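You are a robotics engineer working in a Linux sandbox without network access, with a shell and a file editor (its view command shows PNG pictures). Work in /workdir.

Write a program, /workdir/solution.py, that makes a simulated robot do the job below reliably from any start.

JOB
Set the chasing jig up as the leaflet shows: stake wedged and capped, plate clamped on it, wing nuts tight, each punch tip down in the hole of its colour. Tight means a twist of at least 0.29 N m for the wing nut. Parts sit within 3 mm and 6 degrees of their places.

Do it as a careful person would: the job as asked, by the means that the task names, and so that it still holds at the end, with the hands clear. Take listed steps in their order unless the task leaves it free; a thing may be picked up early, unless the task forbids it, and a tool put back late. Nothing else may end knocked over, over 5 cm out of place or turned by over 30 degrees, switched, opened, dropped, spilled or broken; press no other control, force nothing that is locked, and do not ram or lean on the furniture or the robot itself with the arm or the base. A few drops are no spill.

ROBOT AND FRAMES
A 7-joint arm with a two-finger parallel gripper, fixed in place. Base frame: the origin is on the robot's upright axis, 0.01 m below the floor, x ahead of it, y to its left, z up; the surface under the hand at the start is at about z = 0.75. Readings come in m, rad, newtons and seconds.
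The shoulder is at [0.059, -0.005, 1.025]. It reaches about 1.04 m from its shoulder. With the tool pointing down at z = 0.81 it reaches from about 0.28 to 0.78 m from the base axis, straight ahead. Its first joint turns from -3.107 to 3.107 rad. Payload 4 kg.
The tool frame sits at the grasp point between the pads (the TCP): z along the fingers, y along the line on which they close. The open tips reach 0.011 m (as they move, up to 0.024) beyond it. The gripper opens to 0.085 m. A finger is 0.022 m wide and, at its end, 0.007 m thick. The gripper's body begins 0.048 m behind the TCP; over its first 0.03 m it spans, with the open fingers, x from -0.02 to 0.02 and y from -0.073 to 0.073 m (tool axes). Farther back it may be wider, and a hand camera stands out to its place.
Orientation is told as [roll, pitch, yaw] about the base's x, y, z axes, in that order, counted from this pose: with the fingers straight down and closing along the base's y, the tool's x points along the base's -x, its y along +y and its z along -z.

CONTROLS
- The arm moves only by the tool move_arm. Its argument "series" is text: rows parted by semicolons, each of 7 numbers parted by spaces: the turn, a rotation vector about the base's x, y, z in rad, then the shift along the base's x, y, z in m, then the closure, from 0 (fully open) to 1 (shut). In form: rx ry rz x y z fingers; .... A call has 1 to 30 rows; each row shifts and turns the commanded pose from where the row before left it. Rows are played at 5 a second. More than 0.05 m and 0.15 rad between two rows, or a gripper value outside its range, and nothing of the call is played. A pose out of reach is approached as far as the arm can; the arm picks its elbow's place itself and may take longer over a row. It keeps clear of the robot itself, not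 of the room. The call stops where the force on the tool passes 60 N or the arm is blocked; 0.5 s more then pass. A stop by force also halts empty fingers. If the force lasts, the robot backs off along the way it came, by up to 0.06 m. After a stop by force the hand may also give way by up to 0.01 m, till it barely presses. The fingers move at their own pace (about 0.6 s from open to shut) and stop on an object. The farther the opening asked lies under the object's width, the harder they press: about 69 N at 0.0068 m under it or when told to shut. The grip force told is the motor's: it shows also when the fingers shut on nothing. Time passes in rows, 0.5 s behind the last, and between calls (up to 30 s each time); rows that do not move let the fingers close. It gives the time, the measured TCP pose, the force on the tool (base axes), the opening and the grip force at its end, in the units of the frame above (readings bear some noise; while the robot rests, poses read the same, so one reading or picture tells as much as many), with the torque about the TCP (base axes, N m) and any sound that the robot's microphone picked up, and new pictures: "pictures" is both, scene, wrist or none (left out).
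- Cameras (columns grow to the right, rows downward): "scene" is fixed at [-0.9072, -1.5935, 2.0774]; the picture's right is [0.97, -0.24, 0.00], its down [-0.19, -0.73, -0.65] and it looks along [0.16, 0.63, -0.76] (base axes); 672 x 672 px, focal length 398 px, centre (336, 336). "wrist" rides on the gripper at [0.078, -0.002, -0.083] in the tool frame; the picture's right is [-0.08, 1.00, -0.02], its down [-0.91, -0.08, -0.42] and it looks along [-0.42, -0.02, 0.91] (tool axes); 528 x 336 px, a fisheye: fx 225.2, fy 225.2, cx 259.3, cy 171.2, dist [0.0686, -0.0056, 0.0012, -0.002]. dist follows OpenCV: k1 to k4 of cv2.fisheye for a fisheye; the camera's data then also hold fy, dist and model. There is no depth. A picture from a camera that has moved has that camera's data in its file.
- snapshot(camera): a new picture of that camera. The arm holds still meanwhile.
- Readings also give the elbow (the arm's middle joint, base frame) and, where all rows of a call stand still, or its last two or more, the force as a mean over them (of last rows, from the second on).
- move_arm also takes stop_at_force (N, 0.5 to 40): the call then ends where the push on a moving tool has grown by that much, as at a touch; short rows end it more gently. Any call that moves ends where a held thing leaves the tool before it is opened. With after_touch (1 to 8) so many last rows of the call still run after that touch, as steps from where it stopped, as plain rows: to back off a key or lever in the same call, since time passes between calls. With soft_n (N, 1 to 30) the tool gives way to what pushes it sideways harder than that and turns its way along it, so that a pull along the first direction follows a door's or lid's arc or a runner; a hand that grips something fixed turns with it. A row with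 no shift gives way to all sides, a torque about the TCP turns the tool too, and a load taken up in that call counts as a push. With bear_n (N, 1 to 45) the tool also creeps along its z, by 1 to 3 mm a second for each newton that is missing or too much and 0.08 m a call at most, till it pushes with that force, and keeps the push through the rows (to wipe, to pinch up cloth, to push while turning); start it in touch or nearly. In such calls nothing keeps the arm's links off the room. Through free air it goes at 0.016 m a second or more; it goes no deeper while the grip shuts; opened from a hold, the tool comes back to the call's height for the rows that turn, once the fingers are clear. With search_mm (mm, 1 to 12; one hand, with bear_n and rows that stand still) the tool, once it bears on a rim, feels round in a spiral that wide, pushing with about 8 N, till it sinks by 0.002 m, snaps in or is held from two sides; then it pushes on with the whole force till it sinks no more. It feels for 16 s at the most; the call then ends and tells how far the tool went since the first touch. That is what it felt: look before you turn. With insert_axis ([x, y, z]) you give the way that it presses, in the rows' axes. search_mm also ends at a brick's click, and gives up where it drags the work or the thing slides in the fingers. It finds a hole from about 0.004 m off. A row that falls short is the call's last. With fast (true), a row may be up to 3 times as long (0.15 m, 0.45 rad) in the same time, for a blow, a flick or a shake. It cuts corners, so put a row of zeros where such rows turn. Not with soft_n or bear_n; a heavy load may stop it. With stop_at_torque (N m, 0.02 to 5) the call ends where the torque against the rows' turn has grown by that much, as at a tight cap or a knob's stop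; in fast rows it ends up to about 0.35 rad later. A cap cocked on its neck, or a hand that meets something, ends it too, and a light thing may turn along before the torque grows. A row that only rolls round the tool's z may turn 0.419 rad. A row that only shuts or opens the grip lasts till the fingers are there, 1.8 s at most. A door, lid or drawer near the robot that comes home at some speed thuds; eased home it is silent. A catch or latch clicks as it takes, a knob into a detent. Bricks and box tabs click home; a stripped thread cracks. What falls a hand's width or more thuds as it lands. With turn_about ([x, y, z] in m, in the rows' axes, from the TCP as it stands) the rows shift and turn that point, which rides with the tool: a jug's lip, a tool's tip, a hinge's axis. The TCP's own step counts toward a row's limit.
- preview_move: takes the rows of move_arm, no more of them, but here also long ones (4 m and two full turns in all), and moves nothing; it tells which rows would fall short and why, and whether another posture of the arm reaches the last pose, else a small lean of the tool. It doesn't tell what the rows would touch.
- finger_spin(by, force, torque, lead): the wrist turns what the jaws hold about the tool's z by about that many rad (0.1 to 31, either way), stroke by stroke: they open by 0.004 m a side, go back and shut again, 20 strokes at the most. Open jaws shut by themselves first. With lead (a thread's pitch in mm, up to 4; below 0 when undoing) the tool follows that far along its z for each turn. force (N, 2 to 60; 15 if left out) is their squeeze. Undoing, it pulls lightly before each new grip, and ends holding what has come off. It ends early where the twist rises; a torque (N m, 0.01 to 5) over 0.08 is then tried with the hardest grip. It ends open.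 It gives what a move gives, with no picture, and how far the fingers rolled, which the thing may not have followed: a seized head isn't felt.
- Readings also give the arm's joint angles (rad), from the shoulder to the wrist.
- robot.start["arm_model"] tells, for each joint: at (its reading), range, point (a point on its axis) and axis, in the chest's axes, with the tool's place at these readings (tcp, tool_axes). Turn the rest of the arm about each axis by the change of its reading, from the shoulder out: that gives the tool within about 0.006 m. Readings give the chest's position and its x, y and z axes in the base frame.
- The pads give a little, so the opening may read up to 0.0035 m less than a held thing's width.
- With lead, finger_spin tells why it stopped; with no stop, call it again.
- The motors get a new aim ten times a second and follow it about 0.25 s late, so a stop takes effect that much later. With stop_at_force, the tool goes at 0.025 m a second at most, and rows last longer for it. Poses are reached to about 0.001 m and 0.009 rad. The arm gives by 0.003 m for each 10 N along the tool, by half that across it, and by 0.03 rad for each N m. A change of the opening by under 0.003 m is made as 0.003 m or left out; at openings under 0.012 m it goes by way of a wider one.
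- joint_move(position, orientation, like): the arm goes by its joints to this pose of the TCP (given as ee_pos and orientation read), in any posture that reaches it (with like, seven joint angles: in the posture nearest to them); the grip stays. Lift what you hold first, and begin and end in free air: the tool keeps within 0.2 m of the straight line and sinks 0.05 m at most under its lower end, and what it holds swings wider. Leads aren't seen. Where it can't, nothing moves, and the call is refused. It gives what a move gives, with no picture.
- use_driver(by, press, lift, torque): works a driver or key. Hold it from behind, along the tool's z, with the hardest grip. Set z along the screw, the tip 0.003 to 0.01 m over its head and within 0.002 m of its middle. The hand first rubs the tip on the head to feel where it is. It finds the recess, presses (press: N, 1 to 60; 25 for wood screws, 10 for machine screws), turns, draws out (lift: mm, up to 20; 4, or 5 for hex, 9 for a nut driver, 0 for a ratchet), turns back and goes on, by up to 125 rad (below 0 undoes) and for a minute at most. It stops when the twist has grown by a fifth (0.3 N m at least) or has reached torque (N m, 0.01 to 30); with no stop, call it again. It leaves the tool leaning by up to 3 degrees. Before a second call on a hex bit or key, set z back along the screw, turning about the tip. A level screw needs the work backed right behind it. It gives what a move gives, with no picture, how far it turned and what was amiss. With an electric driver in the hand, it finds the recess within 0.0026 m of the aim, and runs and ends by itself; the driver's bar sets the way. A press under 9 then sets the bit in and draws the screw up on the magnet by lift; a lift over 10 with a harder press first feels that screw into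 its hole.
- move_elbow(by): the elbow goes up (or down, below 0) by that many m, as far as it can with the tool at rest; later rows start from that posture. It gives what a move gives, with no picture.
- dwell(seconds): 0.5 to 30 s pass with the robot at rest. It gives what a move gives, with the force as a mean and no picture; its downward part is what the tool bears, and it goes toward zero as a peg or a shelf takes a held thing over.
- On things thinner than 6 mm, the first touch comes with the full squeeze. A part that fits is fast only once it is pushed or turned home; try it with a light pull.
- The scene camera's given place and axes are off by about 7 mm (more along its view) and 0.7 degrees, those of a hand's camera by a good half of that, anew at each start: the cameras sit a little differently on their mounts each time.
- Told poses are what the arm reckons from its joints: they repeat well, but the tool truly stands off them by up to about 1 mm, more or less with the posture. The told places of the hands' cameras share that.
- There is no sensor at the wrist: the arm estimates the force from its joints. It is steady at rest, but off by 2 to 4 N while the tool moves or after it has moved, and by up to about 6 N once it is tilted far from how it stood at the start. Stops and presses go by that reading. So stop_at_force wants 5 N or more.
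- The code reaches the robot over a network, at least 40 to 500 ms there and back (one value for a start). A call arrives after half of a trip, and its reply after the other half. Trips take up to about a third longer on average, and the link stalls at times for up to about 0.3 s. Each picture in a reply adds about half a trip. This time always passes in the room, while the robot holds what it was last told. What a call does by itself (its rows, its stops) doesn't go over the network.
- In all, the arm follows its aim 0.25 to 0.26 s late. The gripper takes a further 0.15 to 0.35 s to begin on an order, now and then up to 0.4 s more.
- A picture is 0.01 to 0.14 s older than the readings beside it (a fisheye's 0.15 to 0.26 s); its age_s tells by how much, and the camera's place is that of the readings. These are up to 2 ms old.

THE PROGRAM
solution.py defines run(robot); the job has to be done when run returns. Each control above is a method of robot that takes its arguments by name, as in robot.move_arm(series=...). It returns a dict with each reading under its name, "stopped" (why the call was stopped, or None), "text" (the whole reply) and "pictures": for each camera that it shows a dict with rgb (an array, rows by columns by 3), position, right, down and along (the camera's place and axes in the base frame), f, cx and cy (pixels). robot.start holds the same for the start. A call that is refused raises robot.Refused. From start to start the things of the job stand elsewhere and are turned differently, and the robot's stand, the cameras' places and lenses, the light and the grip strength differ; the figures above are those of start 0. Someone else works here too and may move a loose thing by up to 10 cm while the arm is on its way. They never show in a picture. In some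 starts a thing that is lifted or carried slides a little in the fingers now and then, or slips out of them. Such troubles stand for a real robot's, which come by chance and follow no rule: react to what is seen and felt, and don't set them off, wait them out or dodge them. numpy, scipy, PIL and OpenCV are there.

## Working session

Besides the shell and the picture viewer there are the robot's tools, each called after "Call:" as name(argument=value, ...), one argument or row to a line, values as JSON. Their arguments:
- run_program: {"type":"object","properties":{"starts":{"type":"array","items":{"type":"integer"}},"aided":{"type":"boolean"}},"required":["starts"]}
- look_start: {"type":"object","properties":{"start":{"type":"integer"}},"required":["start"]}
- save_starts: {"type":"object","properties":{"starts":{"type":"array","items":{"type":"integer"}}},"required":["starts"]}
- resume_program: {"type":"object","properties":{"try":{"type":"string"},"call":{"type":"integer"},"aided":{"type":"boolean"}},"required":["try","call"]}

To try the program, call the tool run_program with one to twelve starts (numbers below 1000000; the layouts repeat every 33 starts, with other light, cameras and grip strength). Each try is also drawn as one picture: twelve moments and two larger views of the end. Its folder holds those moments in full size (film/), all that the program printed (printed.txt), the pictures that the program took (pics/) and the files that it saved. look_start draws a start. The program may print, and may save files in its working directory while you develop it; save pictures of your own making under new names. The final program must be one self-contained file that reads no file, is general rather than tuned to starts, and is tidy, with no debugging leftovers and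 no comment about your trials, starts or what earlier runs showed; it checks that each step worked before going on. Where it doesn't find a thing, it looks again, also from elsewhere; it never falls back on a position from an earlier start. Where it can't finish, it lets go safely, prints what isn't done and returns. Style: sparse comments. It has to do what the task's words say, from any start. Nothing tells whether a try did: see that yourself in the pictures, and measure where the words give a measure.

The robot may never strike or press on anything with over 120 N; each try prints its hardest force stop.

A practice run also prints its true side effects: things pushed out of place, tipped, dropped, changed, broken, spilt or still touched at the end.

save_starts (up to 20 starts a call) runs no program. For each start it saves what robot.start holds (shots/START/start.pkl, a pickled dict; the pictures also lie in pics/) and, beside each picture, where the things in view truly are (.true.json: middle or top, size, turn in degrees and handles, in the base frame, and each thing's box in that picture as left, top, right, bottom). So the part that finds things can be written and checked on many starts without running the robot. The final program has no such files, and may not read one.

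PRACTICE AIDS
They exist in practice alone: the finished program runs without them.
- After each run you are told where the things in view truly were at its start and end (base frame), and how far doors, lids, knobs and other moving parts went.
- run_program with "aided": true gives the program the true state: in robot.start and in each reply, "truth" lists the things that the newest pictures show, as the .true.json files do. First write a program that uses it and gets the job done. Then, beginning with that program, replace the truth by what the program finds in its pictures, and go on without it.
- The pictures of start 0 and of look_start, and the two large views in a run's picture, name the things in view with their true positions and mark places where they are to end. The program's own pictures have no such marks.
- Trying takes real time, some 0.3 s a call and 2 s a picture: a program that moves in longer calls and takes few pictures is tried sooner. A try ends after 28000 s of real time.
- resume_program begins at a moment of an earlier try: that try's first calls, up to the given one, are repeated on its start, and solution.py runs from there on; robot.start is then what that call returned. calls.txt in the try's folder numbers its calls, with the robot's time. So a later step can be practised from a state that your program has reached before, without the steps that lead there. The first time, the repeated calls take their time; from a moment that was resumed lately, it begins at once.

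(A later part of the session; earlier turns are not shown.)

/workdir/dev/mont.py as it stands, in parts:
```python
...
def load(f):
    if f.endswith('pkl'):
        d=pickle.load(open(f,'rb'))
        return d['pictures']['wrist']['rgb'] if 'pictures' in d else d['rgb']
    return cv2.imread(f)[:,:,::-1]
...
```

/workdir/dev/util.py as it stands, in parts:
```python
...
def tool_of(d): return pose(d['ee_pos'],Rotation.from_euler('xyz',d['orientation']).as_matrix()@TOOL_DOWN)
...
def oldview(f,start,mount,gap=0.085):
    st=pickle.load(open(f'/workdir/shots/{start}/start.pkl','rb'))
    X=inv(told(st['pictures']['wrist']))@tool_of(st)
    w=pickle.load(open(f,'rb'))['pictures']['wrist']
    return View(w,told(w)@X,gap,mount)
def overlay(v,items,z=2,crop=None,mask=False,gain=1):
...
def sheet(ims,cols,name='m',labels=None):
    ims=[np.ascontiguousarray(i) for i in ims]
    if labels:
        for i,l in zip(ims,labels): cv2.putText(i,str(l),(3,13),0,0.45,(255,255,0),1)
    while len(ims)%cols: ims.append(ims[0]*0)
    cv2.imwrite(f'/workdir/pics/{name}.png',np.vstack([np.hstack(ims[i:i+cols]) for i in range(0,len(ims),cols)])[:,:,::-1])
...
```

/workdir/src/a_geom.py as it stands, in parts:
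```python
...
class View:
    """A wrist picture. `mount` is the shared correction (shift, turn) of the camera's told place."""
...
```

```bash
cd /workdir && cat src/c_arm.py && cat dev/exp.sh dev/hooks.py dev/util.py dev/show.py
```

```text
# ---------------------------------------------------------------- arm

SHOULDER = np.array([0.06, 0.0, 1.025])
UPPER_ARM, FOREARM, WRIST = 0.4208, 0.3143, 0.3095
OPEN = 0.085


class Trouble(Exception):
    """A step did not work."""


def wrist_of(T):
    return T[:3, 3] - T[:3, 2] * WRIST - SHOULDER


def angle_about(a, b, axis):
    return np.arctan2((np.cross(a, b) * axis).sum(-1), (a * b).sum(-1))


def posture(T):
    """Strain and joint angles of the easiest elbow-up posture for a tool pose."""
    w, z = wrist_of(T), T[:3, 2]
    d = norm(w)
    if not 0.262 < d < 0.728 or norm(w[:2]) < 0.2:
        return np.inf, None
    swivel = np.arange(-48, 49, 6) * DEG
    side = unit(np.cross(EZ, w))
    lift = np.arccos((UPPER_ARM ** 2 + d ** 2 - FOREARM ** 2) / (2 * UPPER_ARM * d))
    out = np.cos(swivel)[:, None] * np.cross(w / d, side) + np.sin(swivel)[:, None] * side
    upper = np.cos(lift) * w / d + np.sin(lift) * out
    fore = unit(w - upper * UPPER_ARM)
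    axis2, axis4, axis6 = unit(np.cross(EZ, upper)), unit(np.cross(upper, fore)), unit(np.cross(fore, z))
    q = np.c_[np.arctan2(upper[:, 1], upper[:, 0]), np.arccos(upper[:, 2]), -angle_about(axis2, axis4, upper),
              angle_about(upper, fore, axis4), -angle_about(axis4, axis6, fore), angle_about(fore, z, axis6),
              -angle_about(axis6, -T[:3, 1], z)]
    near = np.c_[(q[:, 5] - 1.7) / 0.27, (0.6 - q[:, 5]) / 0.3, (np.abs(q[:, 6]) - 2.55) / 0.4,
                 (np.abs(q[:, 4]) - 1.5) / 0.7]
    strain = swivel ** 2 * 2 + (np.maximum(near, 0) ** 2).sum(1) + max(0, (d - 0.68) / 0.05) ** 2
    strain[near.max(axis=1) > 1] = np.inf
    return strain.min(), q[strain.argmin()]


def split_pose(T, last_joint):
    """Bearing, radius, height, lean and twist of a pose; the twist unwrapped like the last joint."""
    p = T[:3, 3] - SHOULDER
    R = rot(-EZ * bearing(p)) @ T[:3, :3]
    lean = unit(np.cross(-EZ, R[:, 2])) * np.arccos(np.clip(-R[2, 2], -1, 1))
    twist = np.pi + yaw_of(rot(-lean) @ R @ TOOL_DOWN)
    return np.array([bearing(p), norm(p[:2]), T[2, 3], lean[0], lean[1], last_joint + wrap(twist - last_joint)])


def join_pose(v):
    R = rot(EZ * v[0]) @ rot([v[3], v[4], 0]) @ hand(v[5] - np.pi)
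    return pose(SHOULDER * [1, 1, 0] + heading(v[0]) * v[1] + EZ * v[2], R)


def within_reach(T, limit):
    w = wrist_of(T)
    far = np.sqrt(max(limit ** 2 - w[2] ** 2, 0.0))
    near = np.sqrt(max(0.265 ** 2 - w[2] ** 2, 0.2 ** 2))
    return shifted(T, heading(bearing(w)) * (np.clip(norm(w[:2]), near, far) - norm(w[:2])))


def between(A, B, step=0.045, turn=0.14):
    shift, vector = B[:3, 3] - A[:3, 3], rotvec(B[:3, :3] @ A[:3, :3].T)
    n = int(max(1, np.ceil(norm(shift) / step), np.ceil(norm(vector) / turn)))
    return [pose(A[:3, 3] + shift * t, rot(vector * t) @ A[:3, :3]) for t in np.arange(1, n + 1) / n]


def arc(A, last_joint, B, height):
    """Poses that rise from A to a height, swing round the base and sink to B."""
    a, b = split_pose(A, last_joint), split_pose(B, posture(B)[1][6])
    high_a, high_b = a.copy(), b.copy()
    high_a[2], high_b[2] = max(a[2], height), max(b[2], height)
    limit = max(0.71, norm(wrist_of(A)), norm(wrist_of(B)))
    poses = []
    for u, v in ((a, high_a), (high_a, high_b), (high_b, b)):
        d = v - u
        n = int(np.ceil(max(norm(d[:3] * [max(u[1], v[1]), 1, 1]) / 0.04, (abs(d[0] + d[5]) + norm(d[3:5])) / 0.13)))
        poses += [within_reach(join_pose(u + d * (i + 1) / n), limit) for i in range(n)]
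    return poses[:-1] + [B]


def series(start, poses, closure):
    rows = []
    for A, B in zip([start] + poses, poses):
        row = np.r_[rotvec(B[:3, :3] @ A[:3, :3].T), B[:3, 3] - A[:3, 3], closure]
        rows.append(" ".join(f"{v:.6f}" for v in row))
    return "; ".join(rows)


class Arm:
    """The robot's controls, worked with absolute poses. `aim` follows the commanded pose."""

    def __init__(self, robot):
        self.robot, self.closure, self.mount = robot, 0.0, np.zeros(6)
        self.note(robot.start)
        self.aim = self.tool

    def note(self, reply):
        self.reply = reply
        self.tool = pose(reply["ee_pos"], Rotation.from_euler("xyz", reply["orientation"]).as_matrix() @ TOOL_DOWN)
        self.gap, self.force = reply["finger_gap"], np.array(reply["ft_force"])
        self.last_joint = reply["joint angles"][6]
        return reply

    def play(self, poses, **options):
        """Moves through the poses; False where it was stopped or fell short."""
        for i in range(0, len(poses), 30):
            part = poses[i:i + 30]
            reply = self.note(self.robot.move_arm(series=series(self.aim, part, self.closure), **options))
            if reply["stopped"] or "out of reach" in reply["text"]:
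                self.aim = self.tool
                return False
            self.aim = self.tool if "bear_n" in options else part[-1]
        return True

    def line(self, T, step=0.045, rest=0, **options):
        return self.play(between(self.aim, T, step) + [T] * rest, **options)

    def trim(self, share):
        """In free air: draws the believed aim towards the measured pose."""
        vector = rotvec(self.tool[:3, :3] @ self.aim[:3, :3].T)
        self.aim = pose(self.aim[:3, 3] + share * (self.tool[:3, 3] - self.aim[:3, 3]),
                        rot(share * vector) @ self.aim[:3, :3])

    def can_follow(self, poses):
        poses = poses[::-1][::len(poses) // 30 + 1][::-1]
        return "would fall short" not in self.robot.preview_move(series=series(self.aim, poses, self.closure))

    def jaws(self, gap):
        self.closure = float(np.clip(1 - gap / OPEN, 0, 1))
        self.play([self.aim])

    def look(self):
        self.play([self.aim], pictures="wrist")
        return View(self.reply["pictures"]["wrist"], self.tool, self.gap, self.mount)
#!/bin/bash
# builds solution.py = library + dev hooks + experiment file(s)
cd /workdir; cat src/[a-y]_*.py dev/hooks.py "$@" > solution.py; python3 -m py_compile solution.py

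# ---- dev hooks
import pickle, time
np.set_printoptions(precision=4,suppress=True,linewidth=200)
_log=open('log.txt','w'); _calls=[0]; _truth=[None]
def log(*a): print('[%d]'%_calls[0],*a,file=_log,flush=True)
class Spy:
    def __init__(s,r): s._r=r; s.start=r.start; s.Refused=r.Refused; s._f=open('trace.txt','w'); _truth[0]=r.start.get('truth')
    def __getattr__(s,n):
        f=getattr(s._r,n)
        def g(**k):
            _calls[0]+=1
            try: d=f(**k)
            except s.Refused as e:
                print(_calls[0],n,'REFUSED',e,file=s._f,flush=True); raise
            if d.get('truth'): _truth[0]=d['truth']
            o={a:b for a,b in k.items() if a!='series'}
            if 'series' in k:
                r=np.array([[float(x) for x in row.split()] for row in k['series'].split(';')]); o['n']=len(r); o['d']=(r[:,3:6].sum(0)*1000).round(1).tolist(); o['g']=round(float(85*(1-r[-1,6])),1)
            skip=('text','truth','pictures','chest position','chest axes','elbow','wrist','scene','time')
            print(_calls[0],n,o,'->',' '.join(f'{a[:12]}={b}' for a,b in d.items() if a not in skip and b is not None),file=s._f,flush=True)
            return d
        return g
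_look=Arm.look
def _saved_look(self):
    v=_look(self); v.n=_calls[0]
    w=dict(self.reply['pictures']['wrist']); w['png']=cv2.imencode('.png',w.pop('rgb'))[1]
    pickle.dump(dict(w=w,tool=v.tool,gap=v.gap,mount=v.mount.copy(),truth=self.reply.get('truth')),open('v%04d.pkl'%_calls[0],'wb'))
    return v
Arm.look=_saved_look
def truth(name): return [t for t in _truth[0] or [] if name in t['name']]
def tr(name,near=None):
    L=truth(name)
    if near is not None and L: L=[min(L,key=lambda t:norm(np.array(t['centre'])-near))]
    return [(t['centre'],t['yaw'],t['tilt'],t['foot_top_z']) for t in L]
import sys,glob,pickle,functools,time,json
for f in sorted(glob.glob('/workdir/src/[a-y]_*.py')): exec(compile(open(f).read(),f,'exec'))
np.set_printoptions(precision=4,suppress=True,linewidth=160)
def tool_of(d): return pose(d['ee_pos'],Rotation.from_euler('xyz',d['orientation']).as_matrix()@TOOL_DOWN)
def told(w):
    u,_,vt=np.linalg.svd(np.array([w['right'],w['down'],w['along']]).T); return pose(w['position'],u@vt)
def oldview(f,start,mount,gap=0.085):
    st=pickle.load(open(f'/workdir/shots/{start}/start.pkl','rb'))
    X=inv(told(st['pictures']['wrist']))@tool_of(st)
    w=pickle.load(open(f,'rb'))['pictures']['wrist']
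    return View(w,told(w)@X,gap,mount)
def overlay(v,items,z=2,crop=None,mask=False,gain=1):
    im=np.clip(v.rgb*gain,0,255).astype(np.uint8)
    x0=y0=0
    if crop is not None:
        c,h=crop; c=v.project(c); x0=int(np.clip(c[0]-h,0,528-2*h)); y0=int(np.clip(c[1]-h,0,336-2*h)); im=im[y0:y0+2*h,x0:x0+2*h]
    im=cv2.resize(im,None,fx=z,fy=z,interpolation=cv2.INTER_CUBIC)
    for sh,T,s in items:
        i,_=sh.visible(apply(inv(T),v.eye)/s)
        for u in v.project(apply(T,sh.points[i]*s)):
            cv2.circle(im,tuple(np.round(((u-[x0,y0]+.5)*z-.5)*8).astype(int)),7,(0,255,255),-1,cv2.LINE_AA,3)
    if mask:
        cs,_=cv2.findContours((v.clear>0).astype(np.uint8),cv2.RETR_LIST,cv2.CHAIN_APPROX_NONE)
        cv2.polylines(im,[((c-[x0,y0]+.5)*z).astype(np.int32) for c in cs],True,(255,0,255))
    return np.ascontiguousarray(im[::-1,::-1])
def sheet(ims,cols,name='m',labels=None):
    ims=[np.ascontiguousarray(i) for i in ims]
    if labels:
        for i,l in zip(ims,labels): cv2.putText(i,str(l),(3,13),0,0.45,(255,255,0),1)
    while len(ims)%cols: ims.append(ims[0]*0)
    cv2.imwrite(f'/workdir/pics/{name}.png',np.vstack([np.hstack(ims[i:i+cols]) for i in range(0,len(ims),cols)])[:,:,::-1])
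def loadview(f,mount=None):
    d=pickle.load(open(f,'rb')); w=d['w']; w['rgb']=cv2.imdecode(w['png'],1)
    v=View(w,d['tool'],d['gap'],d['mount'] if mount is None else mount); v.truth=d['truth']; v.n=int(f[-8:-4]); return v
def lastrun(k=1): return sorted(glob.glob('/workdir/runs/*'),key=lambda s:int(s.split('/')[-1].split('_')[0]))[-k]
def rundir(n): return glob.glob('/workdir/runs/%03d_*'%int(n))[0]
def ortho(v,T,half,px=400,grid=5,gain=1):
    g=(np.arange(px)-px/2+.5)/px*2*half
    X,Y=np.meshgrid(g,-g); P=apply(T,np.stack([X,Y,0*X],-1)*MM)
    im=np.clip(cv2.remap(v.rgb,v.project(P).astype(np.float32),None,cv2.INTER_CUBIC)*gain,0,255).astype(np.uint8)
    if grid:
      for x in np.arange(-(half//grid)*grid,half,grid):
        for y in np.arange(-(half//grid)*grid,half,grid):
            cv2.circle(im,(int(px/2+x*px/2/half),int(px/2-y*px/2/half)),2 if x==0 or y==0 else 1,(255,0,255) if x==0 or y==0 else (0,255,255),-1)
    return im
# usage: show.py RUN cols zoom [view numbers...]
exec(open('/workdir/dev/util.py').read())
r=rundir(sys.argv[1]); fs=[f'{r}/v{int(n):04d}.pkl' for n in sys.argv[4:]] or sorted(glob.glob(r+'/v*.pkl'))
V=[loadview(f) for f in fs]; sheet([overlay(v,[],float(sys.argv[3])) for v in V],int(sys.argv[2]),labels=[v.n for v in V])
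```

```bash
cd /workdir && cat dev/fitjig2.py; echo ------; cat dev/fitjig.py | head -70; echo -----; cat dev/ecommon.py; echo ----; cat dev/e4.py
```

```text
__name__='x'; exec(open('/workdir/dev/fitjig.py').read())
def project(self, points, mount=None):
        m=self.mount if mount is None else mount
        q = apply(inv(self.camera(mount)), points)
        r = np.hypot(q[..., 0], q[..., 1]) + 1e-12
        angle = np.minimum(np.arctan2(r, q[..., 2]), 1.5)
        e=m[6:] if len(m)>6 else np.zeros(4)
        return q[..., :2] * (angle * (np.polyval(self.lens, angle ** 2)+e[3]*angle**2) / r)[..., None] * self.focal*(1+e[0]) + self.centre+e[1:3]
View.project=project
x=pickle.load(open('dev/j4.pkl','rb'))
mount=x[5:11].copy()
names=['jig%d'%i for i in range(6)]+['front0','front1','back0','nut3','plate0','stake0','stake1','punch0']
V=[oldview(f'runs/004_start4/snap_{n}.pkl',4,mount) for n in names]
for i,v in enumerate(V): v.i=i
n=11+len(G)
F=Fit(V,lambda x,v:(cb(tuple(x[11:n])),flat(x[:3],x[3]),x[4],np.r_[x[5:11]+x[n+4+6*v.i:n+10+6*v.i],x[n:n+4]]),list(x)+[0]*(4+6*len(V)),[.01,.01,.01,.05,.00001]+[.004]*3+[.007]*3+[3]*len(G)+[.01,2,2,.01]+([.0005]*3+[.001]*3)*len(V),[5,4,3,2,2,2])
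print(F.x[:11],F.sigma[:11]*1000,F.quality,np.median(abs(F.left)))
print({k:round(float(a),2) for k,a,b in zip(G,F.x[11:],F.sigma[11:])})
print(F.x[n:n+4],F.sigma[n:n+4]); print((F.x[n+4:].reshape(-1,6)*1000).round(2))
------
exec(open('/workdir/dev/util.py').read())
G=dict(bx0=-99,bx1=136,by0=-187,by1=129,bz=20,blk=40,sock=12,slotw=7,slot0=43,slot1=63,p0=81,p1=121,pw=15,pz=133,pc=6,pcz=6,stud=97,studr=4,studz=157,pin=111,pinr=2,pinz=142,
  rx0=-74,rx1=106,ry=-160.5,rw=16,rz=70.5,h0=-51.5,hd=45.2,ring=13,hole=7)
FRONT=pose(R=np.array([[0,0,-1],[-1,0,0],[0,1,0.]]))
SIDE=pose(R=rot(EX*np.pi/2))
def build(g):
    g=type('g',(),g); s=Shape(6.1)
    s.prism(rect(g.bx0,g.bx1,g.by0,g.by1),0,g.bz,foot=False)
    s.prism(rect(-g.blk,g.blk,-g.blk,g.blk),g.bz,82)
    s.mark(rect(-g.sock,g.sock,-g.sock,g.sock),82)
    for a in (0,np.pi): s.mark(rect(-g.slotw,g.slotw,g.slot0,g.slot1),g.blk,flat((0,0,0),a)@FRONT)
    for k in range(3):
        T=flat((0,0,0),k*2*np.pi/3)
        s.prism(np.array([(g.p0,g.bz),(g.p1,g.bz),(g.p1,g.pz),(g.p0+g.pc,g.pz),(g.p0,g.pz-g.pcz)]),-g.pw,g.pw,T@SIDE)
        s.prism(circle(g.studr,g.stud,n=12),g.pz,g.studz,T,smooth=True,foot=False)
        s.prism(circle(g.pinr,g.pin,n=12),g.pz,g.pinz,T,smooth=True,foot=False,top=False)
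    s.prism(rect(g.rx0,g.rx1,g.ry-g.rw,g.ry+g.rw),g.bz,g.rz)
    for k in range(4):
        s.mark(circle(g.ring,g.h0+k*g.hd,g.ry,16),g.rz); s.mark(circle(g.hole,g.h0+k*g.hd,g.ry,12),g.rz)
    return s.done()
@functools.lru_cache(200)
def cb(t): return build(dict(zip(G,t)))
if __name__=='__main__':
    mount=np.zeros(6)
    names=['jig%d'%i for i in range(6)]+['front0','front1','back0','nut3','plate0','stake0','stake1','punch0']
    V=[oldview(f'runs/004_start4/snap_{n}.pkl',4,mount) for n in names]
    sh=build(G)
    x0=[0.4614,0.1216,0.741,2.5*DEG,1]+[0]*6
    t=time.time()
    F=Fit(V,lambda x,v:(sh,flat(x[:3],x[3]),x[4],x[5:11]),x0,[.01,.01,.01,.05,.001]+[.004]*3+[.007]*3,[8,6,4,4])
    print(F.x,F.quality,time.time()-t)
    F=Fit(V,lambda x,v:(cb(tuple(x[11:])),flat(x[:3],x[3]),x[4],x[5:11]),list(F.x)+list(G.values()),[.01,.01,.01,.05,.00001]+[.004]*3+[.007]*3+[3]*len(G),[6,5,4,3,2,2,2])
    print(F.x[:11],F.sigma[:11]*1000,F.quality,np.median(abs(F.left)),time.time()-t)
    print({k:(round(float(a),2),round(float(b),2)) for k,a,b in zip(G,F.x[11:],F.sigma[11:])})
    mount[:]=F.x[5:11]; pickle.dump(F.x,open('dev/j4.pkl','wb'))
    for v in V: v.clear=v.clear_area()
    sheet([overlay(V[i],[(cb(tuple(F.x[11:])),flat(F.x[:3],F.x[3]),1)],1.8,mask=True) for i in (1,6,7,8)],2)
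-----
JIG=flat([0.4613,0.1221,0.741],0.0483); Z=0.741
def go(a,T,h=1.0):
    P=arc(a.aim,a.last_joint,T,h); ok=a.play(P); a.trim(.3)
    if not ok: log('GO FAILED',a.reply['text'])
def tipz(g): return finger_outlines(g)[0][0][0][1]*MM
def grasp(point,R,gap,depth): return pose(np.array(point)-R[:,2]*(tipz(gap)-depth),R)
----
def run(robot):
    a=Arm(Spy(robot)); jy=yaw_of(JIG); a.closure=1.0
    PL=pose([0.388,0.345,0.767],rot(EZ*-120*DEG)@rot(-EX*18*DEG)); H=inv(a.tool)@PL
    P=flat(apply(JIG,[0,0,0.122]),-200*DEG)@inv(H); log(P,posture(P))
    go(a,shifted(P,EZ*0.05),1.0); a.look(); log(tr('plate'),a.gap)
    c=np.array(tr('plate')[0][0]); P=shifted(P,(JIG[:3,3]-c)*[1,1,0])
    a.line(shifted(P,EZ*0.02),0.005); a.line(shifted(P,-EZ*0.001),0.002,stop_at_force=6); a.look(); log('down',tr('plate'),a.tool[:3,3]-P[:3,3],a.force)
    a.jaws(0.016); log(tr('plate')); a.line(shifted(a.aim,-P[:3,2]*0.03),0.003); log(tr('plate'))
    a.jaws(0.036); go(a,pose(apply(JIG,[-0.03,0,0.22]),hand(np.pi))); a.look(); log(tr('plate'))
    D=flat([0.444,-0.419,Z],107*DEG)@pose([0.0015,0,0])
    G=grasp(apply(D,[0,0,0.005]),hand(107*DEG),0.021,0.0035); H=inv(G)@D
    go(a,shifted(G,EZ*0.03)); a.line(G,0.01); a.jaws(0); log(a.gap)
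    P=JIG@flat([0,0,0],-120*DEG)@pose([0.0953,0,0.131])@inv(H); st=P[:3,3]
    go(a,shifted(P,EZ*0.03)); a.look(); log(tr('dog',st))
    a.line(shifted(P,-EZ*0.003),0.002,stop_at_force=6); a.look(); log('down',tr('dog',st),a.tool[:3,3]-P[:3,3],a.force,tr('plate'))
    a.jaws(0.034); a.line(shifted(a.aim,EZ*0.04)); a.look(); log(tr('dog',st),tr('plate'))
    n=heading(92*DEG); c=np.array([0.579,-0.271,Z+0.0077])+n*0.006
    G=grasp(c+EZ*0.001,hand(-88*DEG,20*DEG),0.038,0.004)
    a.jaws(0.052); go(a,shifted(G,EZ*0.04)); a.line(G,0.01); a.jaws(0); log(a.gap)
    s=np.array([0.60,-0.40,Z+0.016])
    P=grasp(s,hand(-147*DEG,-50*DEG),0.038,0.004)
    go(a,shifted(P,EZ*0.01),0.88); a.look()
    a.line(shifted(P,EZ*0.003),0.002,stop_at_force=5); log('down',tr('nut',s),a.force); a.jaws(0.052); a.line(shifted(P,EZ*0.04),0.01); log('stood',tr('nut',s))
    c,yaw,_,_=tr('nut',s)[0]; yaw=yaw*DEG+np.pi/2; yaw=-147*DEG+wrap(yaw+147*DEG,np.pi)
    G=grasp([c[0],c[1],Z+0.015],hand(yaw),0.038,0.008)
    go(a,shifted(G,EZ*0.03),0.85); a.line(G,0.01); a.jaws(0)
    st=apply(JIG,heading(-120*DEG)*0.0953+EZ*0.1545)
    P=grasp(st+EZ*0.015,hand(-80*DEG),0.038,0.008)
    go(a,shifted(P,EZ*0.005),1.0); a.look(); log('over',tr('nut',st))
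    a.play([a.aim]*5,bear_n=6); log('bear',tr('nut',st),a.tool[:3,3]-P[:3,3],a.force)
    a.play(between(a.aim,turned(a.aim,-EZ*3.1,a.aim[:3,3])),bear_n=5); log('turn',tr('nut',st),a.tool[:3,3]-P[:3,3],a.force)
    for i in range(4):
        d=a.note(a.robot.finger_spin(by=20,force=20,torque=0.45,lead=1.2)); a.aim=a.tool; log(tr('nut',st),tr('dog',st),tr('plate'))
    a.closure=1-a.gap/OPEN; a.look()
```

```bash
cd /workdir && ls shots/4 shots/4/pics; python3 -c "
import json
d=json.load(open('shots/4/pics/000_scene.true.json'))
print(json.dumps(d)[:3500])
"; ls runs/011_start4 runs/003_start5; cat dev/e3.py
```

```text
shots/4:
pics
start.pkl

shots/4/pics:
000_scene.json
000_scene.png
000_scene.true.json
000_wrist.json
000_wrist.png
000_wrist.true.json
{"time_s": 0.0, "things": [{"name": "round steel stake", "centre": [0.642, 0.143, 0.778], "size": [0.049, 0.049, 0.075], "yaw": 40.0, "tilt": 0, "foot_top_z": [0.741, 0.816], "box": [149, 355, 163, 370]}, {"name": "pale wedge", "centre": [0.564, 0.533, 0.751], "size": [0.012, 0.121, 0.02], "yaw": 111.0, "tilt": 0, "foot_top_z": [0.741, 0.761], "box": [129, 443, 161, 454]}, {"name": "leather cap", "centre": [0.713, 0.476, 0.75], "size": [0.057, 0.057, 0.017], "yaw": 64.0, "tilt": 0, "foot_top_z": [0.741, 0.758], "box": [109, 426, 124, 440]}, {"name": "fish scale plate", "centre": [0.392, 0.344, 0.75], "size": [0.159, 0.155, 0.018], "yaw": -87.0, "tilt": 0, "foot_top_z": [0.741, 0.759], "box": [179, 392, 216, 426]}, {"name": "clamp dog", "centre": [0.391, -0.248, 0.746], "size": [0.05, 0.021, 0.01], "yaw": -92.0, "tilt": 0, "foot_top_z": [0.741, 0.751], "box": [228, 302, 234, 311]}, {"name": "clamp dog", "centre": [0.444, -0.419, 0.746], "size": [0.05, 0.021, 0.01], "yaw": 107.0, "tilt": 0, "foot_top_z": [0.741, 0.751]},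 {"name": "clamp dog", "centre": [0.429, -0.324, 0.746], "size": [0.05, 0.021, 0.01], "yaw": -168.0, "tilt": 0, "foot_top_z": [0.741, 0.751], "box": [223, 293, 232, 298]}, {"name": "red banded punch", "centre": [0.486, -0.24, 0.794], "size": [0.012, 0.012, 0.095], "yaw": 153.0, "tilt": 0, "foot_top_z": [0.747, 0.842]}, {"name": "yellow banded punch", "centre": [0.485, -0.197, 0.794], "size": [0.012, 0.012, 0.095], "yaw": -121.0, "tilt": 0, "foot_top_z": [0.747, 0.842]}, {"name": "green banded punch", "centre": [0.484, -0.111, 0.794], "size": [0.012, 0.012, 0.095], "yaw": -101.0, "tilt": 0, "foot_top_z": [0.747, 0.842]}, {"name": "blue banded punch", "centre": [0.485, -0.154, 0.794], "size": [0.012, 0.012, 0.095], "yaw": -74.0, "tilt": 0, "foot_top_z": [0.747, 0.842]}, {"name": "wing nut", "centre": [0.351, -0.173, 0.749], "size": [0.039, 0.016, 0.02], "yaw": -106.0, "tilt": 90, "foot_top_z": [0.741, 0.756]}, {"name": "wing nut", "centre": [0.579, -0.089, 0.749], "size": [0.039, 0.016, 0.02], "yaw": 122.0, "tilt": 90, "foot_top_z": [0.741, 0.756]}, {"name": "wing nut", "centre": [0.579, -0.271, 0.749], "size": [0.039, 0.016, 0.02], "yaw": -178.0, "tilt": 90, "foot_top_z": [0.741, 0.756]}, {"name": "punch stand", "centre": [0.485, -0.175, 0.766], "size": [0.179, 0.058, 0.051], "yaw": -89.0, "tilt": 0, "foot_top_z": [0.741, 0.791], "box": [197, 297, 220, 328]}]}
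runs/003_start5:
calls.txt
film
film.png
pics
printed.txt
snap_001.pkl
snap_002.pkl
snap_003.pkl
snap_004.pkl
snap_005.pkl
snap_006.pkl
snap_007.pkl
snap_008.pkl
snap_009.pkl
snap_010.pkl
solution.py

runs/011_start4:
calls.txt
film
film.png
log.txt
pics
printed.txt
solution.py
trace.txt
v0003.pkl
v0005.pkl
v0007.pkl
v0014.pkl
v0016.pkl
v0019.pkl
v0022.pkl
v0027.pkl
v0029.pkl
v0038.pkl
v0044.pkl
v0046.pkl
v0053.pkl
v0056.pkl
v0058.pkl
v0060.pkl
v0062.pkl
def run(robot):
    a=Arm(Spy(robot)); jy=yaw_of(JIG)
    for p in ([0.77,0.275,0.845],[0.785,0.08,0.845],[0.80,0.31,0.90]):
        go(a,pose(p,hand(5*DEG,24*DEG)),1.02); a.look()
    G=grasp([0.642,0.143,Z+0.064],hand(190*DEG),0.048,0.008)
    a.jaws(0.066); go(a,shifted(G,EZ*0.04)); a.line(G,0.01); a.jaws(0); log(a.gap)
    P=grasp(apply(JIG,[0,0,0.082+0.064]),hand(190*DEG+50*DEG+jy),0.048,0.008)
    go(a,shifted(P,EZ*0.006),1.02); a.look(); log(tr('steel'))
    a.line(shifted(P,-EZ*0.06),0.003,stop_at_force=8); a.look(); log('in',tr('steel'),a.tool[:3,3]-P[:3,3],a.force)
    a.jaws(0.066); a.line(shifted(a.aim,EZ*0.04)); a.look(); log(tr('steel')); zs=tr('steel')[0][3][0]
    d=heading(201*DEG); c=np.array([0.564,0.533,Z])
    G=grasp(c-d*0.053+EZ*0.012,hand(21*DEG,12*DEG),0.012,0.008); log(posture(G))
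    W=flat(c,201*DEG); H=inv(G)@W
    a.jaws(0.03); go(a,shifted(G,EZ*0.04)); a.look(); a.line(G,0.01); a.jaws(0); log(a.gap)
    P=JIG@pose([-0.039-0.0605,0,0.0465])@inv(H)
    go(a,shifted(P,-JIG[:3,0]*0.006)); a.look(); log(tr('wedge'))
    a.line(shifted(P,JIG[:3,0]*0.085),0.003,stop_at_force=8); a.look(); log('in',tr('wedge'),a.tool[:3,3]-P[:3,3],a.force)
    for i in range(6):
        a.line(shifted(a.aim,JIG[:3,0]*0.003),0.003); log('in',tr('wedge'),tr('steel'),a.tool[:3,3]-P[:3,3],a.force)
        if norm(a.force)>15: break
    a.jaws(0.03); a.line(shifted(a.aim,-JIG[:3,0]*0.03)); a.look(); log(tr('wedge'),tr('steel'))
    G=grasp([0.713,0.476,Z+0.012],hand(36*DEG+np.pi,-22*DEG),0.056,0.005); H=inv(G)@flat([0.713,0.476,Z],36*DEG)
    go(a,shifted(G,EZ*0.04)); a.jaws(0.075); a.line(G,0.01); a.jaws(0.053); log(a.gap,a.reply['grip_force'])
    P=flat([*JIG[:2,3],zs+0.075],-70*DEG)@inv(H)
    go(a,shifted(P,EZ*0.006)); a.look(); log(tr('cap'))
    a.line(shifted(P,-EZ*0.025),0.002,stop_at_force=8); a.look(); log('in',tr('cap'),a.tool[:3,3]-P[:3,3],a.force)
    for i in range(3):
        a.line(shifted(a.aim,-EZ*0.003),0.003); log('in',tr('cap'),a.tool[:3,3]-P[:3,3],a.force)
    a.line(a.tool); a.jaws(0.075); a.line(shifted(a.aim,EZ*0.05)); a.look(); log(tr('cap'))
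    c=np.array([0.392,0.344,Z]); az=-30*DEG
    G=grasp(c-heading(az)*0.069+EZ*0.0135,hand(az-np.pi/2,0,48*DEG),0.0,0.008)
    a.jaws(0.022); go(a,shifted(G,-G[:3,2]*0.03)); a.look(); a.line(G,0.003,stop_at_force=8); a.look(); log(tr('plate'),a.tool[:3,3]-G[:3,3],a.force)
    a.jaws(0); a.look(); log(a.gap,tr('plate'),a.force); a.line(shifted(a.aim,EZ*0.04),0.005); a.look(); log(a.gap,tr('plate'),a.force)
```

View /workdir/start0/pics/000_wrist.png

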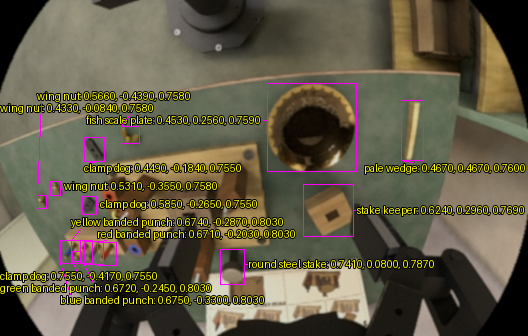

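```bash
cd /workdir && python3 dev/show.py 11 3 1.2 3 5 7 14 19 22 27 29 38 44 53 56 && ls runs/004_start4/*.pkl | wc -l && ls runs/004_start4/
```

```text
28
calls.txt
film
film.png
pics
printed.txt
snap_back0.pkl
snap_cap0.pkl
snap_cap1.pkl
snap_dog0.pkl
snap_dog1.pkl
snap_dog2.pkl
snap_front0.pkl
snap_front1.pkl
snap_jig0.pkl
snap_jig1.pkl
snap_jig2.pkl
snap_jig3.pkl
snap_jig4.pkl
snap_jig5.pkl
snap_nut0.pkl
snap_nut1.pkl
snap_nut2.pkl
snap_nut3.pkl
snap_plate0.pkl
snap_plate1.pkl
snap_plate2.pkl
snap_punch0.pkl
snap_stake0.pkl
snap_stake1.pkl
snap_stake2.pkl
snap_wedge0.pkl
snap_wedge1.pkl
snap_wedge2.pkl
solution.py
```

View /workdir/pics/m.png

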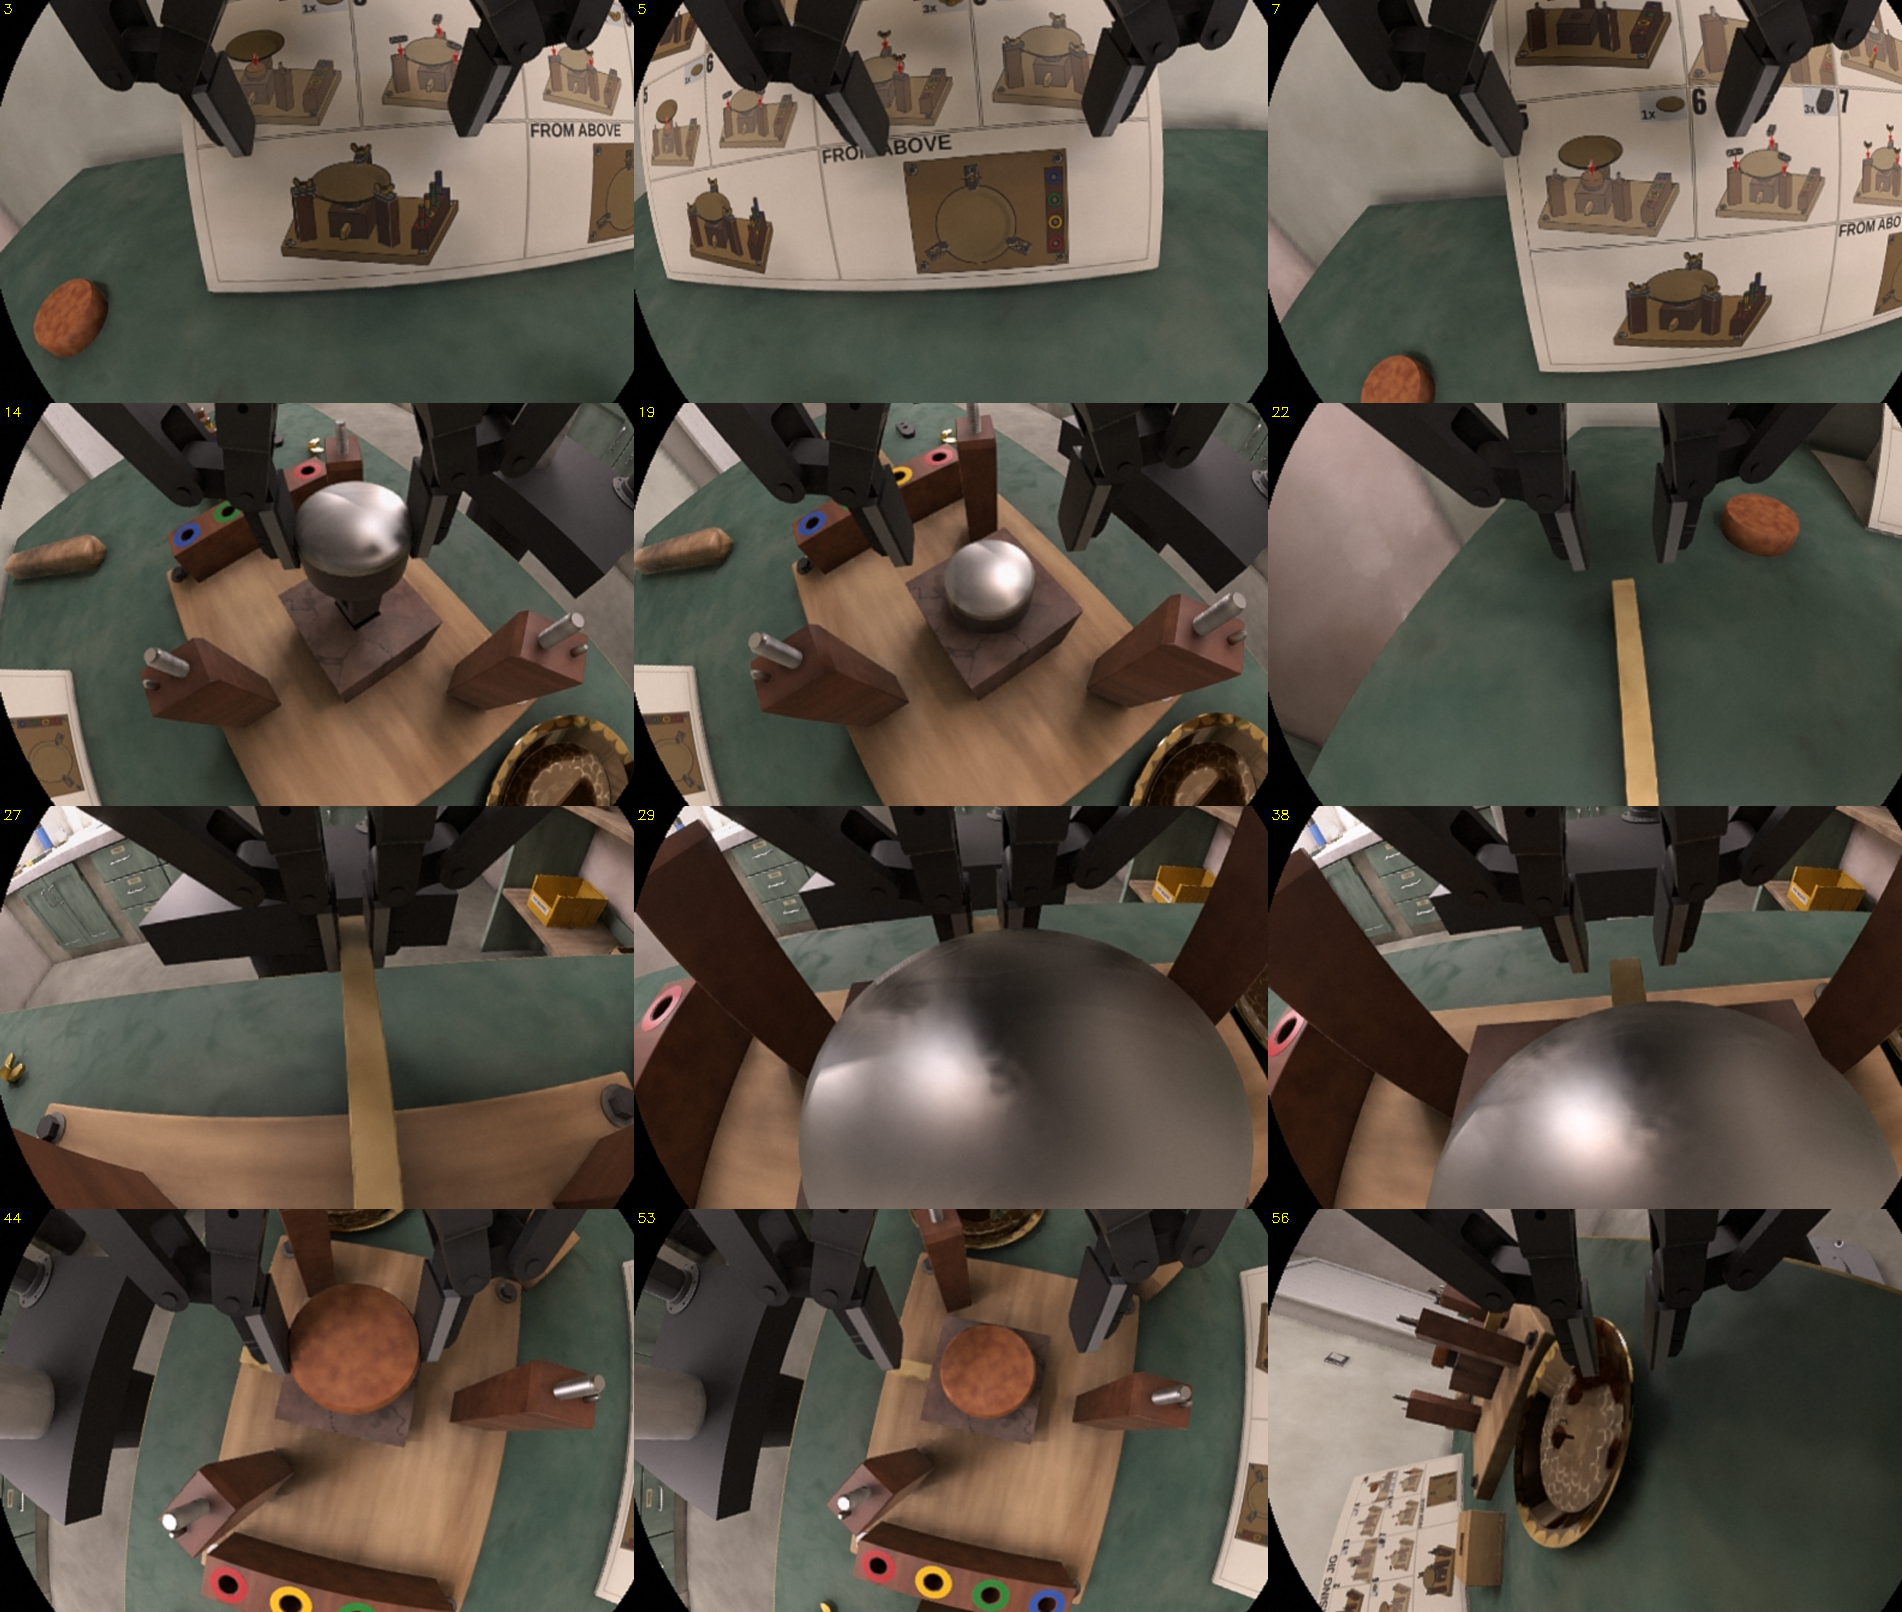

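```bash
cd /workdir && cat > dev/o.py <<'EOF'
exec(open('/workdir/dev/util.py').read())
x=pickle.load(open('dev/j4.pkl','rb')); mount=x[5:11].copy()
names=['cap0','cap1','dog0','dog1','dog2','nut0','nut1','nut2','plate0','plate1','plate2','punch0','stake0','stake1','stake2','wedge1']
V=[oldview(f'runs/004_start4/snap_{n}.pkl',4,mount) for n in names]
sheet([overlay(v,[],0.9) for v in V],4,labels=names)
EOF
python3 dev/o.py
```

```text
(no output)
```

View /workdir/pics/m.png

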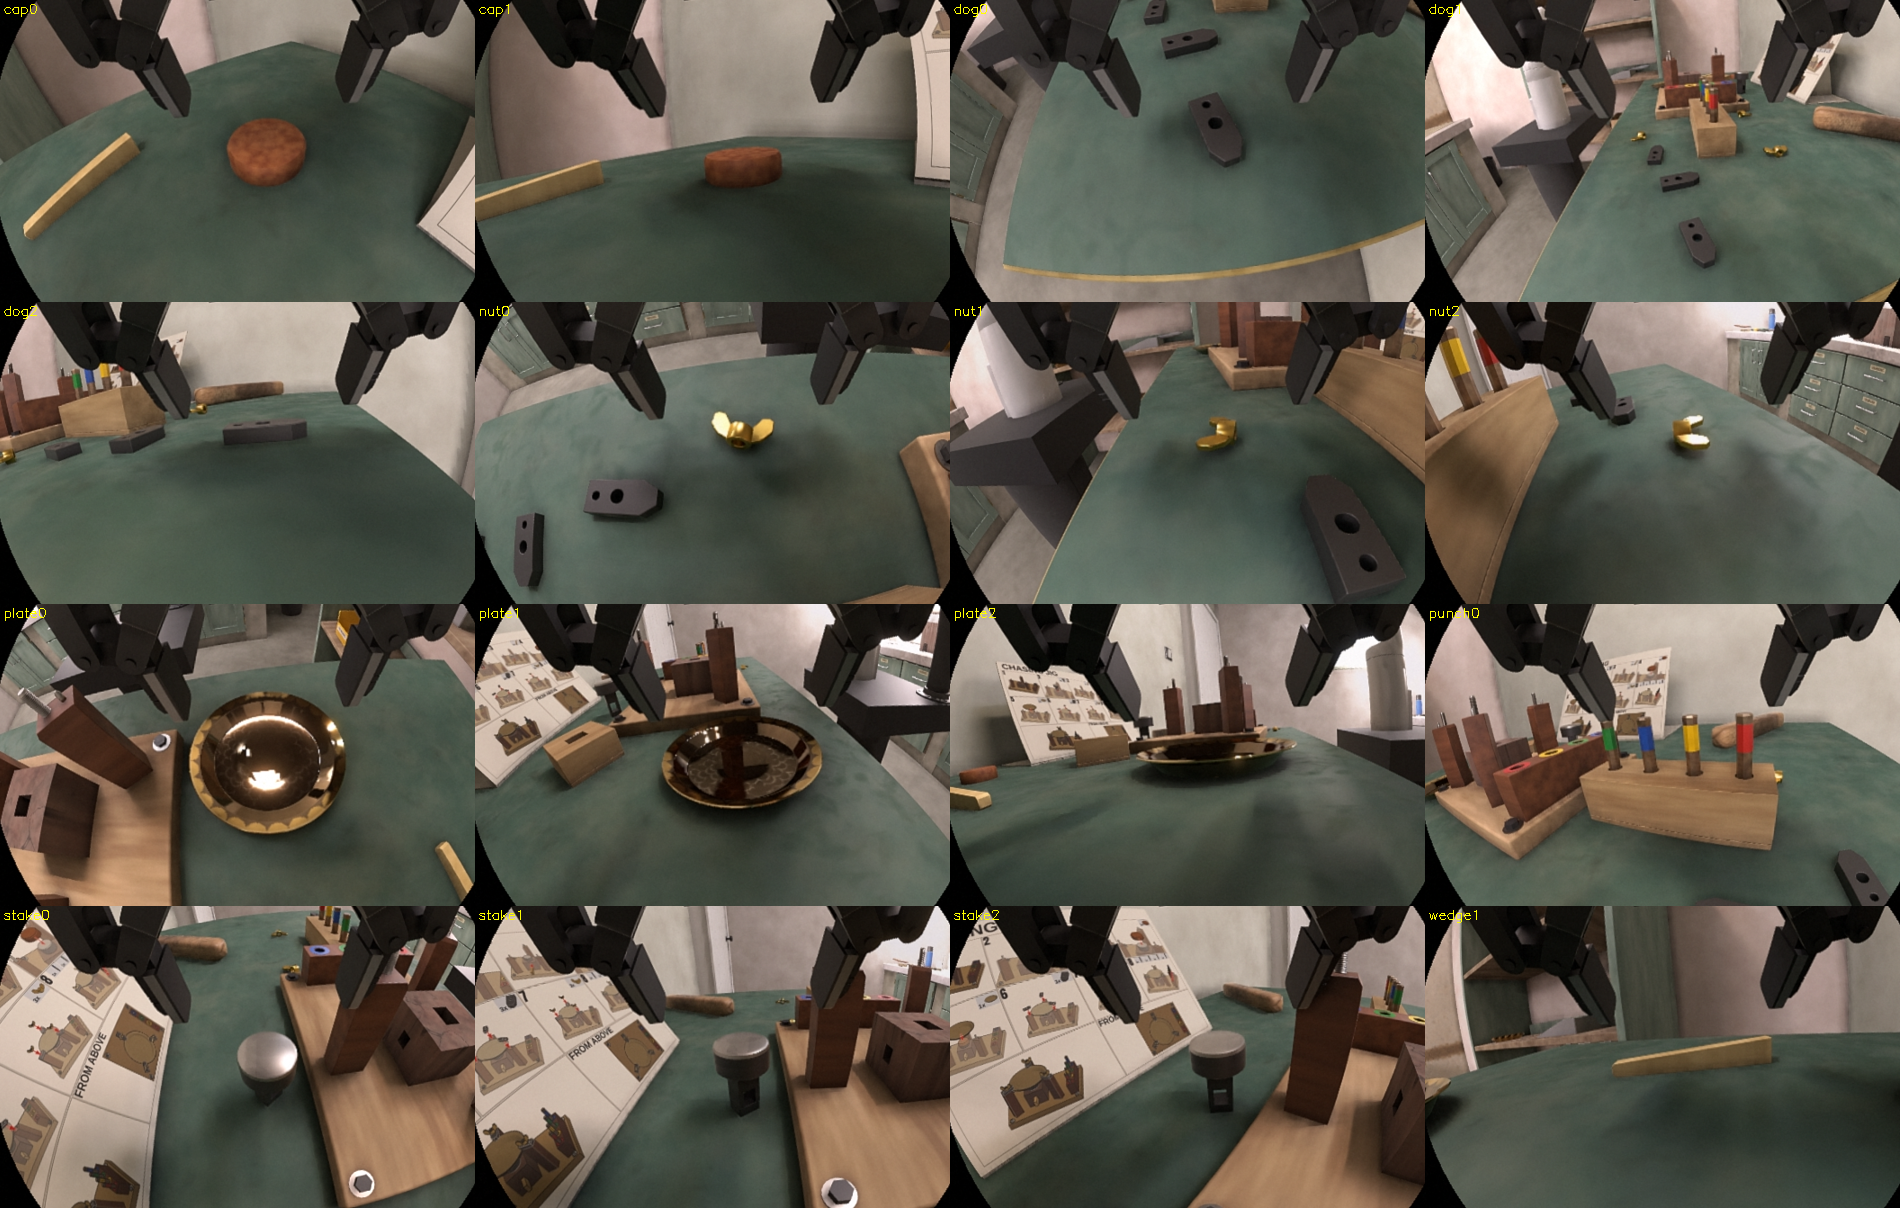

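```bash
cd /workdir && cat > dev/o.py <<'EOF'
exec(open('/workdir/dev/util.py').read())
ims=[]
for s in range(33):
    st=pickle.load(open(f'shots/{s}/start.pkl','rb'))
    v=View(st['pictures']['wrist'],tool_of(st),0.085,np.zeros(6))
    if s<20: ims.append(overlay(v,[],0.62))
    if s%3==0: print(s,st['ee_pos'],st['orientation'],st['joint angles'])
sheet(ims,5,labels=range(33))
EOF
python3 dev/o.py
```

```text
0 [0.4281, 0.1691, 1.0574] [0.002, -0.002, -0.002] [-0.138, 0.323, -0.777, 1.532, 0.229, 1.379, 2.484]
3 [0.2971, 0.2308, 1.1302] [0.0, 0.0, 0.0] [0.747, 0.04, -0.021, 1.548, 0.0, 1.553, 2.372]
6 [0.1785, 0.3309, 1.133] [0.0, 0.0, 0.0] [1.225, 0.089, 0.003, 1.487, 0.0, 1.566, 1.918]
9 [0.4485, 0.1029, 1.0511] [0.002, -0.002, -0.002] [-0.562, 0.508, -1.286, 1.552, 0.489, 1.449, 2.391]
12 [0.4473, -0.1076, 1.1369] [0.0, 0.0, 0.0] [0.157, 0.22, 0.572, 1.344, -0.119, 1.611, -2.742]
15 [0.2986, 0.2295, 1.1193] [0.0, 0.0, 0.0] [0.714, 0.042, -0.051, 1.581, 0.002, 1.518, 2.377]
18 [0.3713, 0.2719, 1.1009] [0.0, 0.0, -0.002] [0.562, 0.248, -0.204, 1.4, 0.051, 1.497, 2.375]
21 [0.358, 0.2881, 1.1089] [0.002, 0.0, 0.0] [0.792, 0.239, 0.038, 1.379, -0.01, 1.522, 2.388]
24 [0.0881, 0.3659, 1.1298] [0.002, 0.0, 0.0] [1.489, 0.124, -0.002, 1.456, 0.0, 1.56, 1.651]
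27 [0.2063, 0.3154, 1.1458] [0.002, -0.002, 0.004] [1.129, 0.079, -0.003, 1.459, 0.0, 1.604, 2.012]
30 [0.4227, 0.1802, 1.0984] [0.0, -0.002, 0.002] [-0.079, 0.297, -0.745, 1.419, 0.201, 1.501, 2.485]
```

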